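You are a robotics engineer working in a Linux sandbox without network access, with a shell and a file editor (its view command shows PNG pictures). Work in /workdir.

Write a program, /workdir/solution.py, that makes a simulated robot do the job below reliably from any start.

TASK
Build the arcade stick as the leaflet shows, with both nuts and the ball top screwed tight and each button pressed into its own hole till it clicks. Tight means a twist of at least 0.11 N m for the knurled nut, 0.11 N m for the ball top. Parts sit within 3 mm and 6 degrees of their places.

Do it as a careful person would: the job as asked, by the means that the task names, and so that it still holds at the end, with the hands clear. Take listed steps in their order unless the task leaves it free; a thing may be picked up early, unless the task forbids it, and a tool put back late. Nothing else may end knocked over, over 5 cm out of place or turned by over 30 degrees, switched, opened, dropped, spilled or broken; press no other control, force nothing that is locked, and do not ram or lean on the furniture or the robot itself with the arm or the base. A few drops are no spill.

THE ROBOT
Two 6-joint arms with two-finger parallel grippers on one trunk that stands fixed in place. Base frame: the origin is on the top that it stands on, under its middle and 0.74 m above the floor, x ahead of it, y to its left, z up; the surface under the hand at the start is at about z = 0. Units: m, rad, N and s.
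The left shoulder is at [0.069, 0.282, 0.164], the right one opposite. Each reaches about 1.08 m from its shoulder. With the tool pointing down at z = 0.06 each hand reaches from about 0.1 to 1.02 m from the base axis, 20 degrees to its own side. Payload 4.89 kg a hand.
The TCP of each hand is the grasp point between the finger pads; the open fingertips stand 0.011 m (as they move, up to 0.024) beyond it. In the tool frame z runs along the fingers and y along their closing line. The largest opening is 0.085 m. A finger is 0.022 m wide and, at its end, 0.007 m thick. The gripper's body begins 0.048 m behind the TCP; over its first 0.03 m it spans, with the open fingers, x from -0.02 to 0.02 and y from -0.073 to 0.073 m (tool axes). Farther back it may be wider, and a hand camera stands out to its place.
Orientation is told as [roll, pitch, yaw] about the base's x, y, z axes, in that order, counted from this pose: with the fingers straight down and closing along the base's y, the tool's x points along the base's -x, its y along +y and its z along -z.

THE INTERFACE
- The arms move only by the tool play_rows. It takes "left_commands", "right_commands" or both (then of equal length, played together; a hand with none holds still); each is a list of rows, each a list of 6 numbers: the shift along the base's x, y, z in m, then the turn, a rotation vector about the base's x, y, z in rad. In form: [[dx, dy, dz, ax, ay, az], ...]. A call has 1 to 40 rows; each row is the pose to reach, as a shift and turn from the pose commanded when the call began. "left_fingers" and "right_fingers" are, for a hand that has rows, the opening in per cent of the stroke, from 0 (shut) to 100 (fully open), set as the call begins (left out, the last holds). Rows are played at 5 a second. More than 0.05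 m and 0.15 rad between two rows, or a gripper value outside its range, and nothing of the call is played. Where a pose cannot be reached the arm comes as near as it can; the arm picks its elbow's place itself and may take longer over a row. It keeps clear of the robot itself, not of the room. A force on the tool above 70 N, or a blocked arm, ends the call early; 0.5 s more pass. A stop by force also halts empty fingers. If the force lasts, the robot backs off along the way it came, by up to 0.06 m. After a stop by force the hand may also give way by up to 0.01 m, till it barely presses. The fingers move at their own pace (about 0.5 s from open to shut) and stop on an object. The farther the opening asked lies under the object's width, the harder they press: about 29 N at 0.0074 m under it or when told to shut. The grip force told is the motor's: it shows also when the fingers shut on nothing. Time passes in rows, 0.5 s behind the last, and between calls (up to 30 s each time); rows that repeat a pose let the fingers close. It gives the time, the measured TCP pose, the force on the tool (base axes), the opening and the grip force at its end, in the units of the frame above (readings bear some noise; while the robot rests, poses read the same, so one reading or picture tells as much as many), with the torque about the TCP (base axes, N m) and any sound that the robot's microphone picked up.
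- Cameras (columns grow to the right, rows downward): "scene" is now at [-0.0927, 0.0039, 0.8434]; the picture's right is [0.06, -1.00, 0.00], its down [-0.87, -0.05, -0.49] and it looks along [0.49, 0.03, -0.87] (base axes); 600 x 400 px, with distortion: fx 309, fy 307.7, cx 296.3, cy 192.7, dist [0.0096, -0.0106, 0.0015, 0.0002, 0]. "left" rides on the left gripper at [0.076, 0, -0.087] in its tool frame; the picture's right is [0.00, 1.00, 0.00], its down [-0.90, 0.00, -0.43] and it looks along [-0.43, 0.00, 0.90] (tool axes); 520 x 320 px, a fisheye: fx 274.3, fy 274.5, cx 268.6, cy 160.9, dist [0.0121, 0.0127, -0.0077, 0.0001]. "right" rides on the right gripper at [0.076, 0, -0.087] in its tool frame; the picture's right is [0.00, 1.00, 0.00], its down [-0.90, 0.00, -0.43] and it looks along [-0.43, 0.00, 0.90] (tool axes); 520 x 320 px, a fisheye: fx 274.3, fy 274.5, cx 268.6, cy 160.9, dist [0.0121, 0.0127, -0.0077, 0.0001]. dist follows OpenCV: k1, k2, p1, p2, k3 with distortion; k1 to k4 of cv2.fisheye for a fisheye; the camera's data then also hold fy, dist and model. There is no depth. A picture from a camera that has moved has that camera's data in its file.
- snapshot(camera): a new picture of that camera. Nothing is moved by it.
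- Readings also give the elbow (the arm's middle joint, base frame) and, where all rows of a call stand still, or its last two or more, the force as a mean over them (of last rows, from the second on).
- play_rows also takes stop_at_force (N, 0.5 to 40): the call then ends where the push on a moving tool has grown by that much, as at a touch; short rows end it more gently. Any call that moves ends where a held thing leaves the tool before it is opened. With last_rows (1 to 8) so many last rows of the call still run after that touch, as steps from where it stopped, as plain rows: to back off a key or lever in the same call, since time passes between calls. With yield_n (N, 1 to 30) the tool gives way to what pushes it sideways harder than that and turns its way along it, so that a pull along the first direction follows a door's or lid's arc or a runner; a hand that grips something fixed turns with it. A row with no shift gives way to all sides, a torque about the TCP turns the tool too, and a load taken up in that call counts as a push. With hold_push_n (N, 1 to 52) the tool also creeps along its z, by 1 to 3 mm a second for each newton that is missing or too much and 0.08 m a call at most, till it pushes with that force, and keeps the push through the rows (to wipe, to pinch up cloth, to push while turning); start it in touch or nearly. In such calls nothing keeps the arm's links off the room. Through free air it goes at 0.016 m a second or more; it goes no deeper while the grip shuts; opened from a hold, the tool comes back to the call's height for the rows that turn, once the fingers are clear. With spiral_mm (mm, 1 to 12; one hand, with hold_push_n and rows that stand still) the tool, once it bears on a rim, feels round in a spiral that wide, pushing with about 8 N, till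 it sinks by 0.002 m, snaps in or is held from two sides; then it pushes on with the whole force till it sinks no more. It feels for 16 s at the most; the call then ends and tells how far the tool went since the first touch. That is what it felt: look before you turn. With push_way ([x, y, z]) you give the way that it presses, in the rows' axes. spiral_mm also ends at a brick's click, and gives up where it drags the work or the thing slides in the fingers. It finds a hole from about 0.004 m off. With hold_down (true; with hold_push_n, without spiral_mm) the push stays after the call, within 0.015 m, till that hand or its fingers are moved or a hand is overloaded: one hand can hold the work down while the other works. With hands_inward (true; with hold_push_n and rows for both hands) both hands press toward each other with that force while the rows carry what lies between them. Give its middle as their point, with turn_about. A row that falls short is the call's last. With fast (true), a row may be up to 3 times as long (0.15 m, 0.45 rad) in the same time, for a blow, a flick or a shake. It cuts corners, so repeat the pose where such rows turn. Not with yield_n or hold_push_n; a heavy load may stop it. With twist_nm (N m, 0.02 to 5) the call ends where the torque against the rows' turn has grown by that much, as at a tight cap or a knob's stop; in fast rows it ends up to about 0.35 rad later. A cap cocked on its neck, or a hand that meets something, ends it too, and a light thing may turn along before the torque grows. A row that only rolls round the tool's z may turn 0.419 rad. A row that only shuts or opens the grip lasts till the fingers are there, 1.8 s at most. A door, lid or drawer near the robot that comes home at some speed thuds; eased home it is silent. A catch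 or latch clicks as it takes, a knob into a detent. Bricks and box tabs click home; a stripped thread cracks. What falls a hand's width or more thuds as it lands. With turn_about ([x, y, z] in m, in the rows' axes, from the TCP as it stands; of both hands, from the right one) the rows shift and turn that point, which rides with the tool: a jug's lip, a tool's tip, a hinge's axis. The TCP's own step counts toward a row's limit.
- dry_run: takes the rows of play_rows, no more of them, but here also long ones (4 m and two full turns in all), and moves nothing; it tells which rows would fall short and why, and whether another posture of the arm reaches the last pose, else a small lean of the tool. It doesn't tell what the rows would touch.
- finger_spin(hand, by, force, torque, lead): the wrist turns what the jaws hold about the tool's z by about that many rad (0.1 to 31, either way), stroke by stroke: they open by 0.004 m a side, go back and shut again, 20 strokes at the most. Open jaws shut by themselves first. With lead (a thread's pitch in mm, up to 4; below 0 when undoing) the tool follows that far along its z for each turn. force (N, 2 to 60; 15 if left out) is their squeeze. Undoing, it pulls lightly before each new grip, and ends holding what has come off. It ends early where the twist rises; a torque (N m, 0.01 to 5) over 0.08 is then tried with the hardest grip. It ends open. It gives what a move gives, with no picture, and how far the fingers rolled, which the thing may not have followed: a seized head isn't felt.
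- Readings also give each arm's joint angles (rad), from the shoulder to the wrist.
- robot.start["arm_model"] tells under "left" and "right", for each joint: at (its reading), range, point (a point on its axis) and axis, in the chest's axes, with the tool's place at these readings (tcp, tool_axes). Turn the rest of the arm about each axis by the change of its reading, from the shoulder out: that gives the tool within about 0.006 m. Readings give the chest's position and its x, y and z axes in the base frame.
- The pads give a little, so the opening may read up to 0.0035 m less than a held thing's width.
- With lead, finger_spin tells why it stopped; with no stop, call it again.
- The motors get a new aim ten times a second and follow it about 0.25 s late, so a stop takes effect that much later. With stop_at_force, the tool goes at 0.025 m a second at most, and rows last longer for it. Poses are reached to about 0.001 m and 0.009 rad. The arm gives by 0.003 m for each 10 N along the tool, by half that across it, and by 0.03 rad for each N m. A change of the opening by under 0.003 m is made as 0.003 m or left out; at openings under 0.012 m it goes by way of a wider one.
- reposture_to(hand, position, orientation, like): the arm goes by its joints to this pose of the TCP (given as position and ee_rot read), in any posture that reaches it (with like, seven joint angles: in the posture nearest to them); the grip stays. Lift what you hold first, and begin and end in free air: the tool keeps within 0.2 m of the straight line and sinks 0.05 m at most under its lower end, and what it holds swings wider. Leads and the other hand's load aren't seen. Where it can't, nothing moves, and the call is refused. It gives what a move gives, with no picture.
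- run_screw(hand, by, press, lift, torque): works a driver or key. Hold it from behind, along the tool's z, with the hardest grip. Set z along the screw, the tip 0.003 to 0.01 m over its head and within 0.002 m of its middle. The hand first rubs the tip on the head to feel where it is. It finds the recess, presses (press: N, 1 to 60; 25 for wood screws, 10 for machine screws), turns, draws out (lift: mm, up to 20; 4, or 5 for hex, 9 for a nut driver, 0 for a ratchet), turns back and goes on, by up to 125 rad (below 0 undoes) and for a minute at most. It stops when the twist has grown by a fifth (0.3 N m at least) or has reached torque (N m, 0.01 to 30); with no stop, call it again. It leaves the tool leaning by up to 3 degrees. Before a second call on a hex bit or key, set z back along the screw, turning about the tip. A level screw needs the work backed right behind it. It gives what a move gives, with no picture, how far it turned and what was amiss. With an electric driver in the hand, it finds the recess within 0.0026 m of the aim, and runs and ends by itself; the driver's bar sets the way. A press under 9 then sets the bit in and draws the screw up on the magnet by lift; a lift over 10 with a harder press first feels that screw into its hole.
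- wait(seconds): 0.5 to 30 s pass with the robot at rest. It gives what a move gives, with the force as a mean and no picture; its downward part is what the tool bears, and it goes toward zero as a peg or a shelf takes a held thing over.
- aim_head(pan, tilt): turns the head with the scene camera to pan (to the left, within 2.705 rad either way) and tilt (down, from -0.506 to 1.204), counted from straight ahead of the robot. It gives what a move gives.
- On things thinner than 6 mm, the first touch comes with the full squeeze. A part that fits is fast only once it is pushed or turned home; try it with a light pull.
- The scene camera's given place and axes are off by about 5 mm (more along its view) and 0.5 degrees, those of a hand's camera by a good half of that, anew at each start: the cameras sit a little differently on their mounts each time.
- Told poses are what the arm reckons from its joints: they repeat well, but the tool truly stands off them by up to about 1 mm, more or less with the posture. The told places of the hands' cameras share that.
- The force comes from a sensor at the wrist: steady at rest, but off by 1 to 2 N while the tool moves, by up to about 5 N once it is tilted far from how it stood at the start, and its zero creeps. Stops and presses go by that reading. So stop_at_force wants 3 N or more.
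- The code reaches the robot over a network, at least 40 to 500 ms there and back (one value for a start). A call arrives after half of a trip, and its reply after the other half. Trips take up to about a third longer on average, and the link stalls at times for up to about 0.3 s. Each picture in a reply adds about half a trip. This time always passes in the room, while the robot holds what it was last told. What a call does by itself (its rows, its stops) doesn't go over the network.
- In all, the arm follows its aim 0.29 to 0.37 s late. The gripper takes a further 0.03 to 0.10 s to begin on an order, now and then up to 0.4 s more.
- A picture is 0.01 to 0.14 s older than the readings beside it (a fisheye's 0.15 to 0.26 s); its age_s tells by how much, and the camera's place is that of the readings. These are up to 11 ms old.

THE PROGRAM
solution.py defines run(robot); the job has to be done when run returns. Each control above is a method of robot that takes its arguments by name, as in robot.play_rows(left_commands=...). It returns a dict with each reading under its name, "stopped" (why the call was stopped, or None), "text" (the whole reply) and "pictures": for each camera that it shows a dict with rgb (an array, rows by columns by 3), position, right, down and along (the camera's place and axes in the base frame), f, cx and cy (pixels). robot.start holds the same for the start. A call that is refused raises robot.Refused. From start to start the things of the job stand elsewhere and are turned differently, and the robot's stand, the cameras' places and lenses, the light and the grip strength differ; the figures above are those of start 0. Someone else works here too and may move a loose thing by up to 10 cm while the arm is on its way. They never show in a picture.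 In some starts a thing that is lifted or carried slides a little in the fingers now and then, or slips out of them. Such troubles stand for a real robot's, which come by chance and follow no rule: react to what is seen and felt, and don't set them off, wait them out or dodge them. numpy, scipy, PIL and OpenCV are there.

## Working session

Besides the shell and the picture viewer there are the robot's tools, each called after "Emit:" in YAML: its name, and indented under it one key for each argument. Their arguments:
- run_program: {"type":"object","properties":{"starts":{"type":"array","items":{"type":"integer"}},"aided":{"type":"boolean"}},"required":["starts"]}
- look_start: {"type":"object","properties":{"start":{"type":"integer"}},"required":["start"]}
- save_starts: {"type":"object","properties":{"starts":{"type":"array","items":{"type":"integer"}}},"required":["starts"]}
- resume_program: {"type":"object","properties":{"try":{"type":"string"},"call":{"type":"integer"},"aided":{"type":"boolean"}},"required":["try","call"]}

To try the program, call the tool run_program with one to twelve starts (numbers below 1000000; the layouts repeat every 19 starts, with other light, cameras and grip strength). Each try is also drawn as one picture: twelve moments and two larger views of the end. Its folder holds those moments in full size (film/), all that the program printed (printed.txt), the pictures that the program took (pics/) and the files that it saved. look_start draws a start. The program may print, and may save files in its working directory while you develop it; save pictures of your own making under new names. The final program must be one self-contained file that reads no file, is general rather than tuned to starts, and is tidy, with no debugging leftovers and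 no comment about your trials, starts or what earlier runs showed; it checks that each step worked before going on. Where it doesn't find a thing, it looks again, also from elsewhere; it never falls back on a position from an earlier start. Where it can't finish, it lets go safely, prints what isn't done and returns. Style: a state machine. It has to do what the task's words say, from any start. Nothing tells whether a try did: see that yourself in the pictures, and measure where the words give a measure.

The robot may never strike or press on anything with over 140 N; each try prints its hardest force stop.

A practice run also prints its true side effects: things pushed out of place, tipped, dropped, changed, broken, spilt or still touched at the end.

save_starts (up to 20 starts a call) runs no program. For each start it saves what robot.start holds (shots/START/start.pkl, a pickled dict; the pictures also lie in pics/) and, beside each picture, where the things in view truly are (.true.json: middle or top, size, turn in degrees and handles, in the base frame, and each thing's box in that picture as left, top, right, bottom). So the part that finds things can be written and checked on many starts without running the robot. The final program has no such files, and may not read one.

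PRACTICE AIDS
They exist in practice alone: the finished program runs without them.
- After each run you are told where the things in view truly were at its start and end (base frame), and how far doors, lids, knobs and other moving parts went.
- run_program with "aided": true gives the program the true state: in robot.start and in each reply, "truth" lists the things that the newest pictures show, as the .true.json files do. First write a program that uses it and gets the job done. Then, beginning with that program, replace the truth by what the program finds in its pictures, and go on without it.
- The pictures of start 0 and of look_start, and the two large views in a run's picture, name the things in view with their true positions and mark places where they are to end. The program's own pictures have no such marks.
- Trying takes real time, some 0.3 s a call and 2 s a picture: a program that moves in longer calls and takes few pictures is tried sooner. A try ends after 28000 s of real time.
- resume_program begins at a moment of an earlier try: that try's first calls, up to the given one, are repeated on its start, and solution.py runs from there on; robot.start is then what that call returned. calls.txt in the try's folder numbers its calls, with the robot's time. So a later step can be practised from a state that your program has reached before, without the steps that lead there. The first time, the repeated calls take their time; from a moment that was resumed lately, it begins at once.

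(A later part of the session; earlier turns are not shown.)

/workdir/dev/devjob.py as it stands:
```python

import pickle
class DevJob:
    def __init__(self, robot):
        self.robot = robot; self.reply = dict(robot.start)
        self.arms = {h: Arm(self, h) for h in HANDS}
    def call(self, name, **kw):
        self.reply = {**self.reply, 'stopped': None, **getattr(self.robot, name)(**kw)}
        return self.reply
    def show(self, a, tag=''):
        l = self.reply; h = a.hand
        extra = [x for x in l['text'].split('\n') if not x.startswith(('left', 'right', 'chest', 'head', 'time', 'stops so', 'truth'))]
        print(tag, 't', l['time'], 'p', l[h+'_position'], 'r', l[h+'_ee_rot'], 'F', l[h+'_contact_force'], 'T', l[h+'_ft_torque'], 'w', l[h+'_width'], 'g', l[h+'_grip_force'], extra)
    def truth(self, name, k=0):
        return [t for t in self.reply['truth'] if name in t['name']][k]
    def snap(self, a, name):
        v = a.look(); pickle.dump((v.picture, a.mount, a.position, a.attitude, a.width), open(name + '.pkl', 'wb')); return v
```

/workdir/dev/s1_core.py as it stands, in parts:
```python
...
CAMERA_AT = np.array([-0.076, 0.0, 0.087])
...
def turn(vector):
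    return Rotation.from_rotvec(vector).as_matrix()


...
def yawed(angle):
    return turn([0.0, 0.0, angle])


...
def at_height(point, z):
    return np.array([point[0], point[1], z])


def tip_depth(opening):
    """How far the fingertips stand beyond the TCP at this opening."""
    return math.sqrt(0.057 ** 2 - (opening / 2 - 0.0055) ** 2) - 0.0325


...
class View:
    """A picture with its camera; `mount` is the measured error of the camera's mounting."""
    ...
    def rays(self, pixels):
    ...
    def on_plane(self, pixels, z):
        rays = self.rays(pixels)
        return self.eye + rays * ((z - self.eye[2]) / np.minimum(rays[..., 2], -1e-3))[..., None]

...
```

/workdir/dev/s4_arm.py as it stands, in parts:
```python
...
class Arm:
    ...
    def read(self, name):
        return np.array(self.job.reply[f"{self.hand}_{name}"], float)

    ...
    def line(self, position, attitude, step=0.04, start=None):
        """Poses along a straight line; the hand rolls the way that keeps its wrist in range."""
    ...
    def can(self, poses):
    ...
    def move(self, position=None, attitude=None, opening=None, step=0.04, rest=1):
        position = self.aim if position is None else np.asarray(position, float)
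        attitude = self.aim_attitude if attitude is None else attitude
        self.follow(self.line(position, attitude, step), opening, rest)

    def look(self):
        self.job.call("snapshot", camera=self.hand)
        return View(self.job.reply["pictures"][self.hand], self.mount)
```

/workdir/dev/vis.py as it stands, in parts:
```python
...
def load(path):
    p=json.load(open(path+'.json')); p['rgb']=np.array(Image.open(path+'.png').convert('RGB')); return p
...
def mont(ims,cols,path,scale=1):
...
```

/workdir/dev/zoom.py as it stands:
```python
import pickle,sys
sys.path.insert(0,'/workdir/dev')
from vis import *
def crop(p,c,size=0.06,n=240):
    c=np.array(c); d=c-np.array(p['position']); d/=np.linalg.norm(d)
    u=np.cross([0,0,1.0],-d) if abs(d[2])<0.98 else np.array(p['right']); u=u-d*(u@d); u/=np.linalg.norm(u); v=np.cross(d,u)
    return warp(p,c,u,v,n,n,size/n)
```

View /workdir/tmp/a.png

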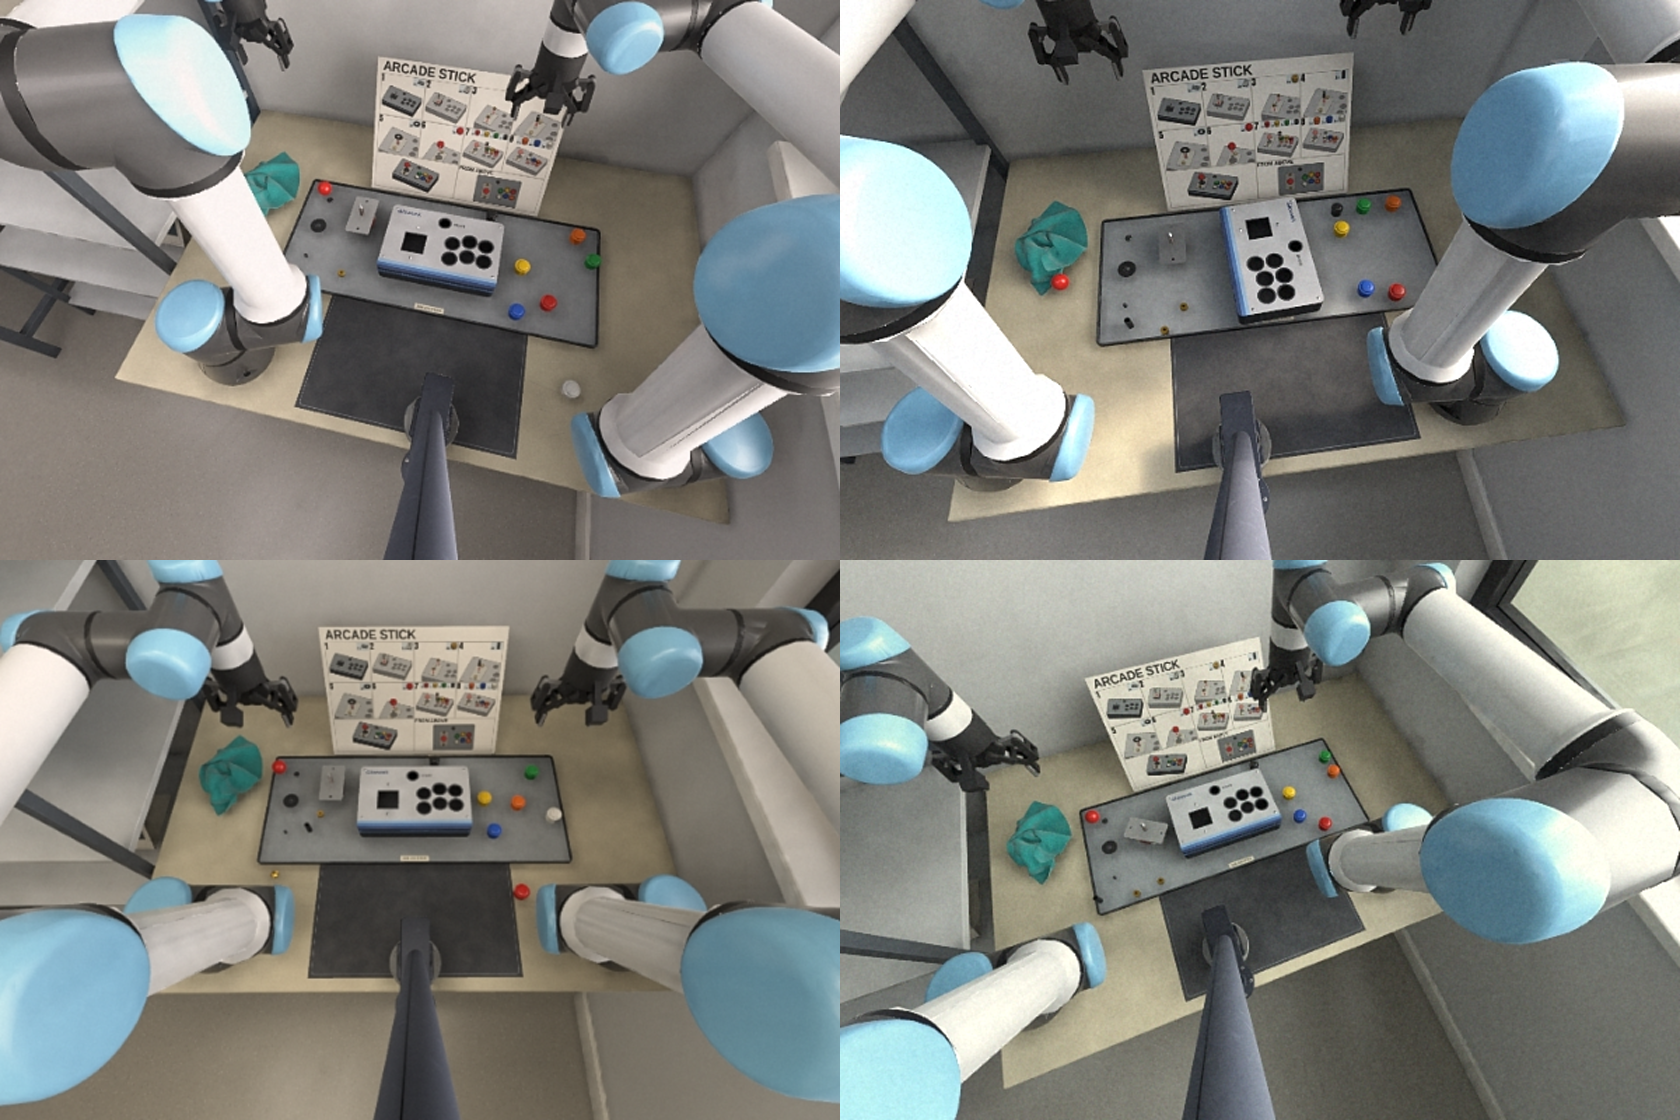

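```bash
cd /workdir; python3 -c "
import sys; sys.path.insert(0,'dev')
from zoom import *
from s1_core import View
d=pickle.load(open('runs/008_start11/data.pkl','rb')); e=pickle.load(open('runs/008_start18/data.pkl','rb'))
V={1:(View(load('shots/1/pics/000_scene')),[.37,.05,0]),4:(View(load('shots/4/pics/000_scene')),[.37,-.1,0]),11:(View(d[0]['pic']),[.37,0,0]),18:(View(e[0]['pic']),[.32,-.1,0])}
def tri(obs):
    A=np.zeros((3,3));b=np.zeros(3)
    for s,px in obs:
        v,o=V[s]; r=v.rays(np.array(px)/1.4); M=np.eye(3)-np.outer(r,r); A+=M; b+=M@(v.eye-o)
    return np.linalg.solve(A,b).round(3)
print('sill corner',tri([(1,(775,143)),(11,(690,120))]))
for s,px in ((1,(775,143)),(11,(690,120)),(11,(805,290)),(18,(1593-840,900-560)),(18,(1678-840,990-560))):
    v,o=V[s]; print(s,[ (v.on_plane(np.array(px)/1.4,z)-o).round(3).tolist() for z in (.15,.2,.25)])
print('post back',tri([(4,(1003-840,165)),(11,(195,745-560))]), 'front', [(V[11][0].on_plane(np.array([152,870-560])/1.4,0)-V[11][1]).round(3),(V[18][0].on_plane(np.array([995-840,965-560])/1.4,0)-V[18][1]).round(3)])
for s,px in ((11,(5,790-560)),(18,(2,930-560))):
    v,o=V[s]; r=v.rays(np.array(px)/1.4); print([(v.eye-o+r*t).round(3).tolist() for t in (.75,.8,.85,.9)])
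"
```

```text
sill corner [-0.306 -0.154  0.698]
1 [[0.369, -0.686, 0.15], [0.308, -0.639, 0.2], [0.248, -0.592, 0.25]]
11 [[0.263, -0.664, 0.15], [0.21, -0.616, 0.2], [0.157, -0.568, 0.25]]
11 [[-0.18, -0.745, 0.15], [-0.201, -0.691, 0.2], [-0.222, -0.637, 0.25]]
18 [[-0.509, -0.604, 0.15], [-0.502, -0.554, 0.2], [-0.496, -0.505, 0.25]]
18 [[-0.698, -0.637, 0.15], [-0.678, -0.585, 0.2], [-0.658, -0.533, 0.25]]
post back [-0.228  0.223  0.571] front [array([-0.155,  0.59 ,  0.   ]), array([-0.178,  0.608, -0.   ])]
[[-0.188, 0.537, 0.397], [-0.17, 0.573, 0.368], [-0.151, 0.609, 0.338], [-0.133, 0.645, 0.309]]
[[-0.161, 0.584, 0.35], [-0.144, 0.618, 0.317], [-0.126, 0.652, 0.284], [-0.109, 0.685, 0.252]]
```

```bash
cd /workdir; cat > dev/e4.py <<'E'
def run(robot):
    j = DevJob(robot); L, R = j.arms['left'], j.arms['right']
    data = []
    def snap(A, tag):
        v = A.look(); data.append(dict(tag=tag, hand=A.hand, pic=v.picture, pos=A.position, att=A.attitude, w=A.width, truth=j.reply['truth'], lpos=L.position, latt=L.attitude))
        pickle.dump(data, open('data.pkl', 'wb'))
    for A in (L, R): A.move([0.40, 0.24 * A.side, 0.28])
    j.call('snapshot', camera='scene')
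    b = np.array(j.truth('ball')['centre']); tray = np.array(j.truth('leaflet')['centre']) - [0.255, 0, 0]
    for p in ([0.45, -0.25, 0.33], [0.32, -0.3, 0.28], [0.42, -0.2, 0.22]):
        R.move(np.array(p) + [0, tray[1], 0], turn([-0.5, 0, 0]), rest=2); snap(R, 'sill')
    R.move([0.40, -0.28, 0.28], np.eye(3))
    for yaw in (-1.9, 1.9, 0):
        L.move(at_height(b, 0.10), yawed(yaw), rest=2); snap(L, 'ball')
    b = np.array(j.truth('ball')['centre']); floor = 0.0055 if b[2] > 0.02 else 0
    L.move(opening=0.05); L.move(at_height(b, floor + 0.006 + tip_depth(0.035)), step=0.02)
    L.move(opening=0.0, rest=4); j.show(L, 'grip'); snap(L, 'held')
    L.move(at_height(b, 0.2))
    S = np.array([0.40, 0.02, 0.26])
    for tl, tr, dist in ((0.9, 1.0, 0.16), (1.1, 0.8, 0.14)):
        latt = turn([-tl, 0, 0]); lp = S + latt[:, 2] * 0.012
        ratt = turn([tr, 0, 0]) @ yawed(math.pi / 2 * -1)
        eye = S + dist * np.array([0, -1.0, 0]); rp = eye - ratt @ CAMERA_AT
        print('cam off', ratt @ CAMERA_AT, 'rp', rp, 'rolls', L.roll(lp, latt), R.roll(rp, ratt))
        print(L.can(L.line(lp, latt)), L.why[:200])
        L.move(lp, latt)
        ok = R.can(R.line(rp, ratt)); print(ok, R.why[:300])
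        if not ok: continue
        R.move(rp, ratt, rest=2)
        for roll in (0, 1.57, -1.57):
            a = latt @ yawed(roll)
            ok = L.can(L.line(lp, a)); print(roll, ok, L.why[:200])
            if ok: L.move(lp, a, rest=2); snap(R, 'show %.1f' % roll); snap(L, 'own')
        L.move(lp, latt)
        R.move(rp + [0, -0.1, 0.03])
    j.call('snapshot', camera='scene')
E
cat dev/s1_core.py dev/s4_arm.py dev/devjob.py dev/e4.py > solution.py
```

```text
(no output)
```

Emit:
run_program:
  starts: [12,6,3]
  aided: true

```text
start 12: the program crashed; ended at 4 s after 3 calls; force stops 0; side effects: none; picture: runs/009_start12/film.png
truly, at the start (base frame, m): arcade stick case middle [0.37, 0.0, 0.034], turned -90.0 degrees; lever unit middle [0.427, 0.174, 0.041], turned 93.0 degrees; shaft cover middle [0.274, 0.332, 0.02], turned -56.0 degrees; dust washer middle [0.38, 0.3, 0.018], turned -90.0 degrees; knurled nut middle [0.3, 0.185, 0.012], turned -90.0 degrees; knurled nut middle [0.211, 0.271, 0.007], turned -34.0 degrees; ball top middle [0.57, 0.319, 0.017], turned -135.0 degrees; small start button middle [0.448, -0.215, 0.019], turned -90.0 degrees; green arcade button middle [0.486, -0.317, 0.019], turned -179.0 degrees; yellow arcade button middle [0.396, -0.19, 0.019], turned -109.0 degrees; red arcade button middle [0.248, -0.278, 0.019], turned 21.0 degrees; white arcade button middle [0.216, -0.401, 0.014], turned 93.0 degrees; blue arcade button middle [0.241, -0.186, 0.019], turned 61.0 degrees; orange arcade button middle [0.426, -0.307, 0.019], turned 127.0 degrees; arcade stick leaflet middle [0.625, 0.0, 0.133], turned -90.0 degrees; microfibre cloth middle [0.453, 0.472, 0.019], its own corners [[0.443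, 0.539, 0.001], [0.343, 0.473, 0.01], [0.379, 0.451, 0.049], [0.596, 0.472, 0.001]], 28% lying open
truly, at the end (base frame, m): arcade stick case middle [0.37, 0.0, 0.034], turned -90.0 degrees; lever unit middle [0.427, 0.174, 0.041], turned 93.0 degrees; shaft cover middle [0.274, 0.332, 0.02], turned -56.0 degrees; dust washer middle [0.38, 0.3, 0.018], turned -90.0 degrees; knurled nut middle [0.3, 0.185, 0.012], turned -90.0 degrees; knurled nut middle [0.211, 0.271, 0.007], turned -34.0 degrees; ball top middle [0.57, 0.319, 0.017], turned -135.0 degrees; small start button middle [0.448, -0.215, 0.019], turned -90.0 degrees; green arcade button middle [0.486, -0.317, 0.019], turned -179.0 degrees; yellow arcade button middle [0.396, -0.19, 0.019], turned -109.0 degrees; red arcade button middle [0.248, -0.278, 0.019], turned 21.0 degrees; white arcade button middle [0.216, -0.401, 0.014], turned 93.0 degrees; blue arcade button middle [0.241, -0.186, 0.019], turned 61.0 degrees; orange arcade button middle [0.426, -0.307, 0.019], turned 127.0 degrees; microfibre cloth middle [0.453, 0.472, 0.019], its own corners [[0.443, 0.539, 0.001], [0.343, 0.473, 0.01], [0.379, 0.451, 0.049], [0.596, 0.472, 0.001]], 28% lying open; grey job tray middle [0.37, 0.0, 0.011], turned -90.0 degrees
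Traceback (most recent call last):
  File "solution.py", line 413, in run
    b = np.array(j.truth('ball')['centre']); tray = np.array(j.truth('leaflet')['centre']) - [0.255, 0, 0]
                                                             ~~~~~~~^^^^^^^^^^^
  File "solution.py", line 402, in truth
    return [t for t in self.reply['truth'] if name in t['name']][k]
           ~~~~~~~~~~~~~~~~~~~~~~~~~~~~~~~~~~~~~~~~~~~~~~~~~~~~~^^^
IndexError: list index out of range

start 6: the program crashed; ended at 4 s after 3 calls; force stops 0; side effects: none; picture: runs/009_start6/film.png
truly, at the start (base frame, m): arcade stick case middle [0.37, -0.05, 0.034], turned -90.0 degrees; lever unit middle [0.46, 0.147, 0.041], turned 3.0 degrees; shaft cover middle [0.317, 0.345, 0.015], turned -160.0 degrees; dust washer middle [0.38, 0.25, 0.018], turned -90.0 degrees; knurled nut middle [0.322, 0.172, 0.012], turned 37.0 degrees; knurled nut middle [0.16, 0.176, 0.007], turned 132.0 degrees; ball top middle [0.43, 0.242, 0.022], turned 87.0 degrees; small start button middle [0.419, -0.25, 0.019], turned -54.0 degrees; green arcade button middle [0.455, -0.327, 0.019], turned 3.0 degrees; yellow arcade button middle [0.492, -0.096, 0.019], turned 100.0 degrees; red arcade button middle [0.295, -0.299, 0.019], turned -90.0 degrees; white arcade button middle [0.312, -0.379, 0.019], turned 89.0 degrees; blue arcade button middle [0.295, -0.235, 0.019], turned -90.0 degrees; orange arcade button middle [0.345, -0.321, 0.019], turned -2.0 degrees; arcade stick leaflet middle [0.625, -0.05, 0.133], turned -90.0 degrees; grey job tray middle [0.37, -0.05, 0.011], turned -90.0 degrees
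truly, at the end (base frame, m): arcade stick case middle [0.37, -0.05, 0.034], turned -90.0 degrees; lever unit middle [0.46, 0.147, 0.041], turned 3.0 degrees; shaft cover middle [0.317, 0.345, 0.015], turned -160.0 degrees; dust washer middle [0.38, 0.25, 0.018], turned -90.0 degrees; knurled nut middle [0.322, 0.172, 0.012], turned 37.0 degrees; knurled nut middle [0.16, 0.176, 0.007], turned 132.0 degrees; ball top middle [0.43, 0.242, 0.022], turned 87.0 degrees; small start button middle [0.419, -0.25, 0.019], turned -54.0 degrees; green arcade button middle [0.455, -0.327, 0.019], turned 3.0 degrees; yellow arcade button middle [0.492, -0.096, 0.019], turned 100.0 degrees; red arcade button middle [0.295, -0.299, 0.019], turned -90.0 degrees; white arcade button middle [0.312, -0.379, 0.019], turned 89.0 degrees; blue arcade button middle [0.295, -0.235, 0.019], turned -90.0 degrees; orange arcade button middle [0.345, -0.321, 0.019], turned -2.0 degrees; microfibre cloth middle [0.453, 0.422, 0.019], its own corners [[0.443, 0.489, 0.001], [0.343, 0.423, 0.01], [0.379, 0.401, 0.049], [0.596, 0.422, 0.001]], 28% lying open; grey job tray middle [0.37, -0.05, 0.011], turned -90.0 degrees
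Traceback (most recent call last):
  File "solution.py", line 413, in run
    b = np.array(j.truth('ball')['centre']); tray = np.array(j.truth('leaflet')['centre']) - [0.255, 0, 0]
                                                             ~~~~~~~^^^^^^^^^^^
  File "solution.py", line 402, in truth
    return [t for t in self.reply['truth'] if name in t['name']][k]
           ~~~~~~~~~~~~~~~~~~~~~~~~~~~~~~~~~~~~~~~~~~~~~~~~~~~~~^^^
IndexError: list index out of range

start 3: the program crashed; ended at 4 s after 3 calls; force stops 0; side effects: none; picture: runs/009_start3/film.png
truly, at the start (base frame, m): arcade stick case middle [0.359, 0.02, 0.034], turned -180.0 degrees; lever unit middle [0.42, 0.15, 0.041], turned -90.0 degrees; shaft cover middle [0.234, 0.275, 0.02], turned 35.0 degrees; dust washer middle [0.381, 0.248, 0.018], turned -87.0 degrees; knurled nut middle [0.3, 0.135, 0.012], turned -90.0 degrees; knurled nut middle [0.283, 0.298, 0.012], turned 132.0 degrees; ball top middle [0.315, 0.241, 0.022], turned -99.0 degrees; small start button middle [0.351, -0.16, 0.019], turned 0.0 degrees; green arcade button middle [0.486, -0.34, 0.019], turned -25.0 degrees; yellow arcade button middle [0.431, -0.103, 0.019], turned -87.0 degrees; red arcade button middle [0.165, -0.299, 0.014], turned 75.0 degrees; white arcade button middle [0.206, -0.451, 0.014], turned -164.0 degrees; blue arcade button middle [0.295, -0.235, 0.019], turned -90.0 degrees; orange arcade button middle [0.407, -0.323, 0.019], turned 148.0 degrees; arcade stick leaflet middle [0.625, -0.05, 0.133], turned -90.0 degrees; microfibre cloth middle [0.453, 0.422, 0.019], its own corners [[0.443, 0.489, 0.001], [0.343, 0.423, 0.01], [0.379, 0.401, 0.049], [0.596,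 0.422, 0.001]], 28% lying open
truly, at the end (base frame, m): arcade stick case middle [0.359, 0.02, 0.034], turned -180.0 degrees; lever unit middle [0.42, 0.15, 0.041], turned -90.0 degrees; shaft cover middle [0.234, 0.275, 0.02], turned 35.0 degrees; dust washer middle [0.381, 0.248, 0.018], turned -87.0 degrees; knurled nut middle [0.3, 0.135, 0.012], turned -90.0 degrees; knurled nut middle [0.283, 0.298, 0.012], turned 132.0 degrees; ball top middle [0.315, 0.241, 0.022], turned -99.0 degrees; small start button middle [0.351, -0.16, 0.019], turned 0.0 degrees; green arcade button middle [0.486, -0.34, 0.019], turned -25.0 degrees; yellow arcade button middle [0.431, -0.103, 0.019], turned -87.0 degrees; red arcade button middle [0.165, -0.299, 0.014], turned 75.0 degrees; white arcade button middle [0.206, -0.451, 0.014], turned -164.0 degrees; blue arcade button middle [0.295, -0.235, 0.019], turned -90.0 degrees; orange arcade button middle [0.407, -0.323, 0.019], turned 148.0 degrees; microfibre cloth middle [0.453, 0.422, 0.019], its own corners [[0.443, 0.489, 0.001], [0.343, 0.423, 0.01], [0.379, 0.401, 0.049], [0.596, 0.422, 0.001]], 28% lying open; grey job tray middle [0.37, -0.05, 0.011], turned -90.0 degrees
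Traceback (most recent call last):
  File "solution.py", line 413, in run
    b = np.array(j.truth('ball')['centre']); tray = np.array(j.truth('leaflet')['centre']) - [0.255, 0, 0]
                                                             ~~~~~~~^^^^^^^^^^^
  File "solution.py", line 402, in truth
    return [t for t in self.reply['truth'] if name in t['name']][k]
           ~~~~~~~~~~~~~~~~~~~~~~~~~~~~~~~~~~~~~~~~~~~~~~~~~~~~~^^^
IndexError: list index out of range
```

```bash
cd /workdir; python3 - <<'E'
s=open('dev/e4.py').read()
s=s.replace("; tray = np.array(j.truth('leaflet')['centre']) - [0.255, 0, 0]","")
s=s.replace("    data = []\n","    data = []; tray = np.array(j.truth('leaflet')['centre']) - [0.255, 0, 0]\n")
open('dev/e4.py','w').write(s)
E
cat dev/s1_core.py dev/s4_arm.py dev/devjob.py dev/e4.py > solution.py
```

```text
(no output)
```

Emit:
run_program:
  starts: [12,6,3]
  aided: true

```text
start 12: the program ran to its end; ended at 79 s after 61 calls; force stops 0; side effects: st ball is still touched; picture: runs/010_start12/film.png
truly, at the start (base frame, m): arcade stick case middle [0.37, 0.0, 0.034], turned -90.0 degrees; lever unit middle [0.427, 0.174, 0.041], turned 93.0 degrees; shaft cover middle [0.274, 0.332, 0.02], turned -56.0 degrees; dust washer middle [0.38, 0.3, 0.018], turned -90.0 degrees; knurled nut middle [0.3, 0.185, 0.012], turned -90.0 degrees; knurled nut middle [0.211, 0.271, 0.007], turned -34.0 degrees; ball top middle [0.57, 0.319, 0.017], turned -135.0 degrees; small start button middle [0.448, -0.215, 0.019], turned -90.0 degrees; green arcade button middle [0.486, -0.317, 0.019], turned -179.0 degrees; yellow arcade button middle [0.396, -0.19, 0.019], turned -109.0 degrees; red arcade button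 middle [0.248, -0.278, 0.019], turned 21.0 degrees; white arcade button middle [0.216, -0.401, 0.014], turned 93.0 degrees; blue arcade button middle [0.241, -0.186, 0.019], turned 61.0 degrees; orange arcade button middle [0.426, -0.307, 0.019], turned 127.0 degrees; arcade stick leaflet middle [0.625, 0.0, 0.133], turned -90.0 degrees; microfibre cloth middle [0.453, 0.472, 0.019], its own corners [[0.443, 0.539, 0.001], [0.343, 0.473, 0.01], [0.379, 0.451, 0.049], [0.596, 0.472, 0.001]], 28% lying open
truly, at the end (base frame, m): arcade stick case middle [0.37, 0.0, 0.034], turned -90.0 degrees; lever unit middle [0.427, 0.174, 0.041], turned 93.0 degrees; shaft cover middle [0.274, 0.332, 0.02], turned -56.0 degrees; dust washer middle [0.38, 0.3, 0.018], turned -90.0 degrees; knurled nut middle [0.3, 0.185, 0.012], turned -90.0 degrees; knurled nut middle [0.211, 0.271, 0.007], turned -34.0 degrees; ball top middle [0.4, 0.02, 0.26], turned -135.0 degrees; small start button middle [0.448, -0.215, 0.019], turned -90.0 degrees; green arcade button middle [0.486, -0.317, 0.019], turned -179.0 degrees; yellow arcade button middle [0.396, -0.19, 0.019], turned -109.0 degrees; red arcade button middle [0.248, -0.278, 0.019], turned 21.0 degrees; white arcade button middle [0.216, -0.401, 0.014], turned 93.0 degrees; blue arcade button middle [0.241, -0.186, 0.019], turned 61.0 degrees; orange arcade button middle [0.426, -0.307, 0.019], turned 127.0 degrees; grey job tray middle [0.37, 0.0, 0.011], turned -90.0 degrees; arcade stick leaflet middle [0.625, 0.0, 0.133], turned -90.0 degrees
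grip t 32.5 p [0.5701, 0.3189, 0.0294] r [-0.003, -0.001, 0.0] F [0.1, -0.1, 0.2] T [0.01, 0.02, 0.01] w 0.034 g 38.7 []
cam off [-1.68753900e-17 -3.21450004e-02  1.10958095e-01] rp [ 0.4       -0.107855   0.1490419] rolls 0.2964648572259504 -1.4313538264938124
True every row is in reach
True every row is in reach
0 True every row is in reach
1.57 True every row is in reach
-1.57 True every row is in reach
cam off [-1.68753900e-17 -9.46027000e-03  1.15132547e-01] rp [ 0.4        -0.11053973  0.14486745] rolls 0.24573933154526834 -1.5790638127660983
True every row is in reach
True every row is in reach
0 True every row is in reach
1.57 True every row is in reach
-1.57 True every row is in reach

start 6: the program ran to its end; ended at 90 s after 61 calls; force stops 0; side effects: st ball is still touched; picture: runs/010_start6/film.png
truly, at the start (base frame, m): arcade stick case middle [0.37, -0.05, 0.034], turned -90.0 degrees; lever unit middle [0.46, 0.147, 0.041], turned 3.0 degrees; shaft cover middle [0.317, 0.345, 0.015], turned -160.0 degrees; dust washer middle [0.38, 0.25, 0.018], turned -90.0 degrees; knurled nut middle [0.322, 0.172, 0.012], turned 37.0 degrees; knurled nut middle [0.16, 0.176, 0.007], turned 132.0 degrees; ball top middle [0.43, 0.242, 0.022], turned 87.0 degrees; small start button middle [0.419, -0.25, 0.019], turned -54.0 degrees; green arcade button middle [0.455, -0.327, 0.019], turned 3.0 degrees; yellow arcade button middle [0.492, -0.096, 0.019], turned 100.0 degrees; red arcade button middle [0.295, -0.299, 0.019], turned -90.0 degrees; white arcade button middle [0.312, -0.379, 0.019], turned 89.0 degrees; blue arcade button middle [0.295, -0.235, 0.019], turned -90.0 degrees; orange arcade button middle [0.345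, -0.321, 0.019], turned -2.0 degrees; arcade stick leaflet middle [0.625, -0.05, 0.133], turned -90.0 degrees; grey job tray middle [0.37, -0.05, 0.011], turned -90.0 degrees
truly, at the end (base frame, m): arcade stick case middle [0.37, -0.05, 0.034], turned -90.0 degrees; lever unit middle [0.46, 0.147, 0.041], turned 3.0 degrees; shaft cover middle [0.317, 0.345, 0.015], turned -160.0 degrees; dust washer middle [0.38, 0.25, 0.018], turned -90.0 degrees; knurled nut middle [0.322, 0.172, 0.012], turned 37.0 degrees; knurled nut middle [0.16, 0.176, 0.007], turned 132.0 degrees; ball top middle [0.401, 0.024, 0.261], turned 83.0 degrees; small start button middle [0.419, -0.25, 0.019], turned -54.0 degrees; green arcade button middle [0.455, -0.327, 0.019], turned 3.0 degrees; yellow arcade button middle [0.492, -0.096, 0.019], turned 100.0 degrees; red arcade button middle [0.295, -0.299, 0.019], turned -90.0 degrees; white arcade button middle [0.312, -0.379, 0.019], turned 89.0 degrees; blue arcade button middle [0.295, -0.235, 0.019], turned -90.0 degrees; orange arcade button middle [0.345, -0.321, 0.019], turned -2.0 degrees; grey job tray middle [0.37, -0.05, 0.011], turned -90.0 degrees; arcade stick leaflet middle [0.625, -0.05, 0.133], turned -90.0 degrees
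grip t 36.5 p [0.4299, 0.2421, 0.0344] r [-0.002, 0.0, 0.002] F [-0.1, 0.0, 0.5] T [0.01, 0.0, 0.0] w 0.034 g 35.8 []
cam off [-1.68753900e-17 -3.21450004e-02  1.10958095e-01] rp [ 0.4       -0.107855   0.1490419] rolls 0.29727106936105085 -1.43025304994576
True every row is in reach
True every row is in reach
0 True every row is in reach
1.57 True every row is in reach
-1.57 True every row is in reach
cam off [-1.68753900e-17 -9.46027000e-03  1.15132547e-01] rp [ 0.4        -0.11053973  0.14486745] rolls 0.24690723744819226 -1.5782211241124529
True every row is in reach
True every row is in reach
0 True every row is in reach
1.57 True every row is in reach
-1.57 True every row is in reach

start 3: the program ran to its end; ended at 89 s after 61 calls; force stops 0; side effects: st ball is still touched; picture: runs/010_start3/film.png
truly, at the start (base frame, m): arcade stick case middle [0.359, 0.02, 0.034], turned -180.0 degrees; lever unit middle [0.42, 0.15, 0.041], turned -90.0 degrees; shaft cover middle [0.234, 0.275, 0.02], turned 35.0 degrees; dust washer middle [0.381, 0.248, 0.018], turned -87.0 degrees; knurled nut middle [0.3, 0.135, 0.012], turned -90.0 degrees; knurled nut middle [0.283, 0.298, 0.012], turned 132.0 degrees; ball top middle [0.315, 0.241, 0.022], turned -99.0 degrees; small start button middle [0.351, -0.16, 0.019], turned 0.0 degrees; green arcade button middle [0.486, -0.34, 0.019], turned -25.0 degrees; yellow arcade button middle [0.431, -0.103, 0.019], turned -87.0 degrees; red arcade button middle [0.165, -0.299, 0.014], turned 75.0 degrees; white arcade button middle [0.206, -0.451, 0.014], turned -164.0 degrees; blue arcade button middle [0.295, -0.235, 0.019], turned -90.0 degrees; orange arcade button middle [0.407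, -0.323, 0.019], turned 148.0 degrees; arcade stick leaflet middle [0.625, -0.05, 0.133], turned -90.0 degrees; microfibre cloth middle [0.453, 0.422, 0.019], its own corners [[0.443, 0.489, 0.001], [0.343, 0.423, 0.01], [0.379, 0.401, 0.049], [0.596, 0.422, 0.001]], 28% lying open
truly, at the end (base frame, m): arcade stick case middle [0.359, 0.02, 0.034], turned -180.0 degrees; lever unit middle [0.42, 0.15, 0.041], turned -90.0 degrees; shaft cover middle [0.234, 0.275, 0.02], turned 35.0 degrees; dust washer middle [0.381, 0.248, 0.018], turned -87.0 degrees; knurled nut middle [0.3, 0.135, 0.012], turned -90.0 degrees; knurled nut middle [0.283, 0.298, 0.012], turned 132.0 degrees; ball top middle [0.401, 0.019, 0.259], turned 116.0 degrees; small start button middle [0.351, -0.16, 0.019], turned 0.0 degrees; green arcade button middle [0.486, -0.34, 0.019], turned -25.0 degrees; yellow arcade button middle [0.431, -0.103, 0.019], turned -87.0 degrees; red arcade button middle [0.165, -0.299, 0.014], turned 75.0 degrees; white arcade button middle [0.206, -0.451, 0.014], turned -164.0 degrees; blue arcade button middle [0.295, -0.235, 0.019], turned -90.0 degrees; orange arcade button middle [0.407, -0.323, 0.019], turned 148.0 degrees; grey job tray middle [0.37, -0.05, 0.011], turned -90.0 degrees; arcade stick leaflet middle [0.625, -0.05, 0.133], turned -90.0 degrees
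grip t 36.2 p [0.3149, 0.2407, 0.0353] r [0.0, -0.003, 0.002] F [-0.1, 0.0, 0.0] T [0.0, -0.05, 0.01] w 0.034 g 21.6 []
cam off [-1.68753900e-17 -3.21450004e-02  1.10958095e-01] rp [ 0.4       -0.107855   0.1490419] rolls 0.29679139794106035 -1.4308453211530325
True every row is in reach
True every row is in reach
0 True every row is in reach
1.57 True every row is in reach
-1.57 True every row is in reach
cam off [-1.68753900e-17 -9.46027000e-03  1.15132547e-01] rp [ 0.4        -0.11053973  0.14486745] rolls 0.2462568196245249 -1.578640191519593
True every row is in reach
True every row is in reach
0 True every row is in reach
1.57 True every row is in reach
-1.57 True every row is in reach
```

```bash
cd /workdir; python3 -c "
import sys; sys.path.insert(0,'dev')
from zoom import *
ims=[]
for s in (12,6,3):
  d=pickle.load(open(f'runs/010_start{s}/data.pkl','rb'))
  for i,x in enumerate(d):
    if x['tag'] in ('sill','own'): continue
    b=[t for t in x['truth'] if 'ball' in t['name']][0]
    im=crop(x['pic'],b['centre'],0.06,156); cv2.putText(im,str(i)+x['tag'][:5]+' '+str(b['tilt']),(3,14),0,0.45,(255,255,0),1); ims.append(im)
mont(ims,10,'tmp/a.png')
mont([d[i]['pic']['rgb'] for i in (0,1,2,7,9,13)],3,'tmp/b.png')
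"
```

```text
(no output)
```

View /workdir/tmp/a.png

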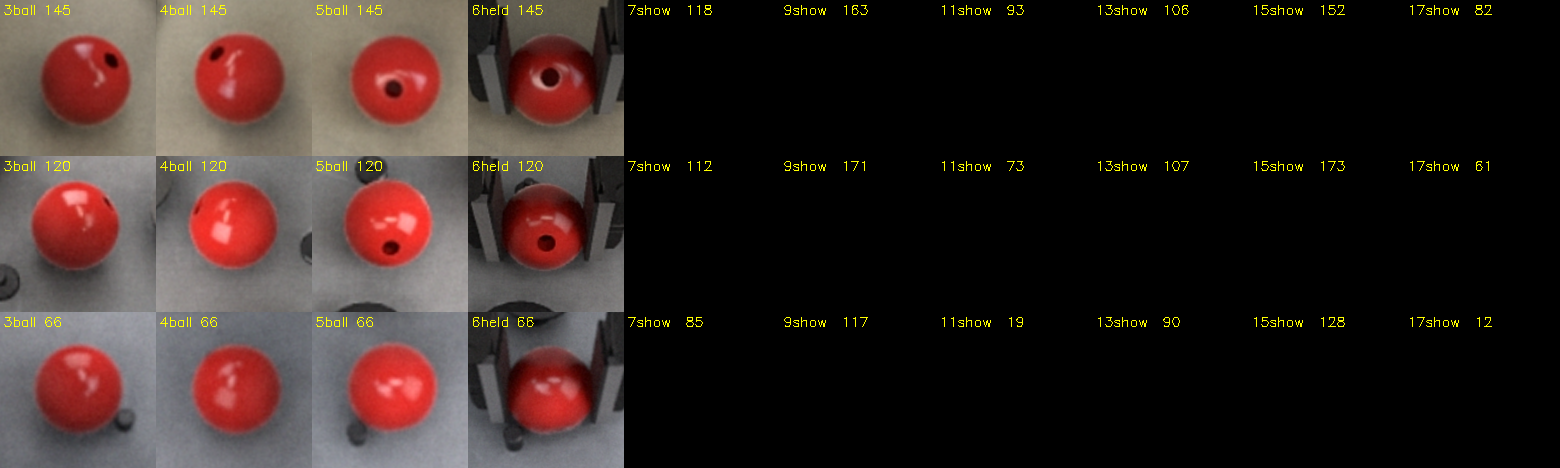

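View /workdir/tmp/b.png

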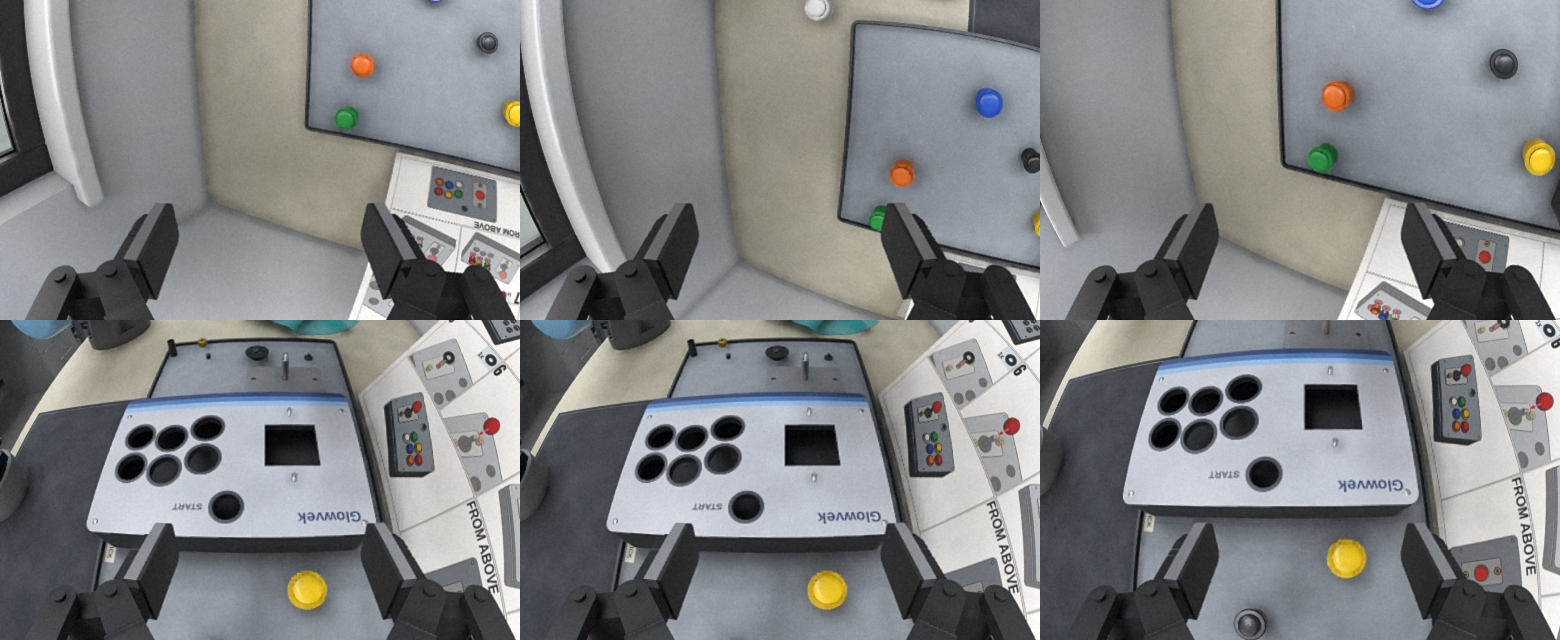

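```bash
cd /workdir
python3 -c "
import sys; sys.path.insert(0,'dev')
from zoom import *
from s1_core import View
d=pickle.load(open('runs/010_start3/data.pkl','rb'))
def tri(obs):
    A=np.zeros((3,3));b=np.zeros(3)
    for s,px in obs:
        v=View(d[s]['pic']); r=v.rays(np.array(px)); M=np.eye(3)-np.outer(r,r); A+=M; b+=M@(v.eye-[.37,-.05,0])
    return np.linalg.solve(A,b).round(3)
print(tri([(0,(103,197)),(2,(39,238))]),tri([(0,(88,207)),(2,(26,246))]))
ims=[]
def add(x,n,size=0.05):
    b=[t for t in x['truth'] if n in t['name']][0]
    im=crop(x['pic'],b['centre'],size,260); ims.append(im)
add(d[7],'yellow'); add(d[13],'yellow'); add(d[13],'start'); add(d[2],'orange')
e=pickle.load(open('runs/008_start11/data.pkl','rb')); f=pickle.load(open('runs/008_start18/data.pkl','rb'))
add(e[34],'red'); add(e[33],'start'); add(e[36],'white');add(e[31],'red'); add(e[23],'yellow'); add(e[23],'blue'); add(f[-1],'white'); add(e[15],'cover'); add(e[1],'washer',.07); add(d[7],'washer',.07)
for n in ('yellow1','nut0','nut1'):
    p,m,pos,att,w=pickle.load(open(f'runs/007_start0/{n}.pkl','rb')); ims.append(crop(p,pos-[0,0,0.025],0.06,260))
p,m,pos,att,w=pickle.load(open(f'runs/007_start0/ball1.pkl','rb')); ims.append(crop(p,[.38,.3,.012],0.05,260))
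mont(ims,6,'tmp/a.png')
"
```

```text
[ 0.204 -0.563  0.263] [ 0.212 -0.576  0.288]
```

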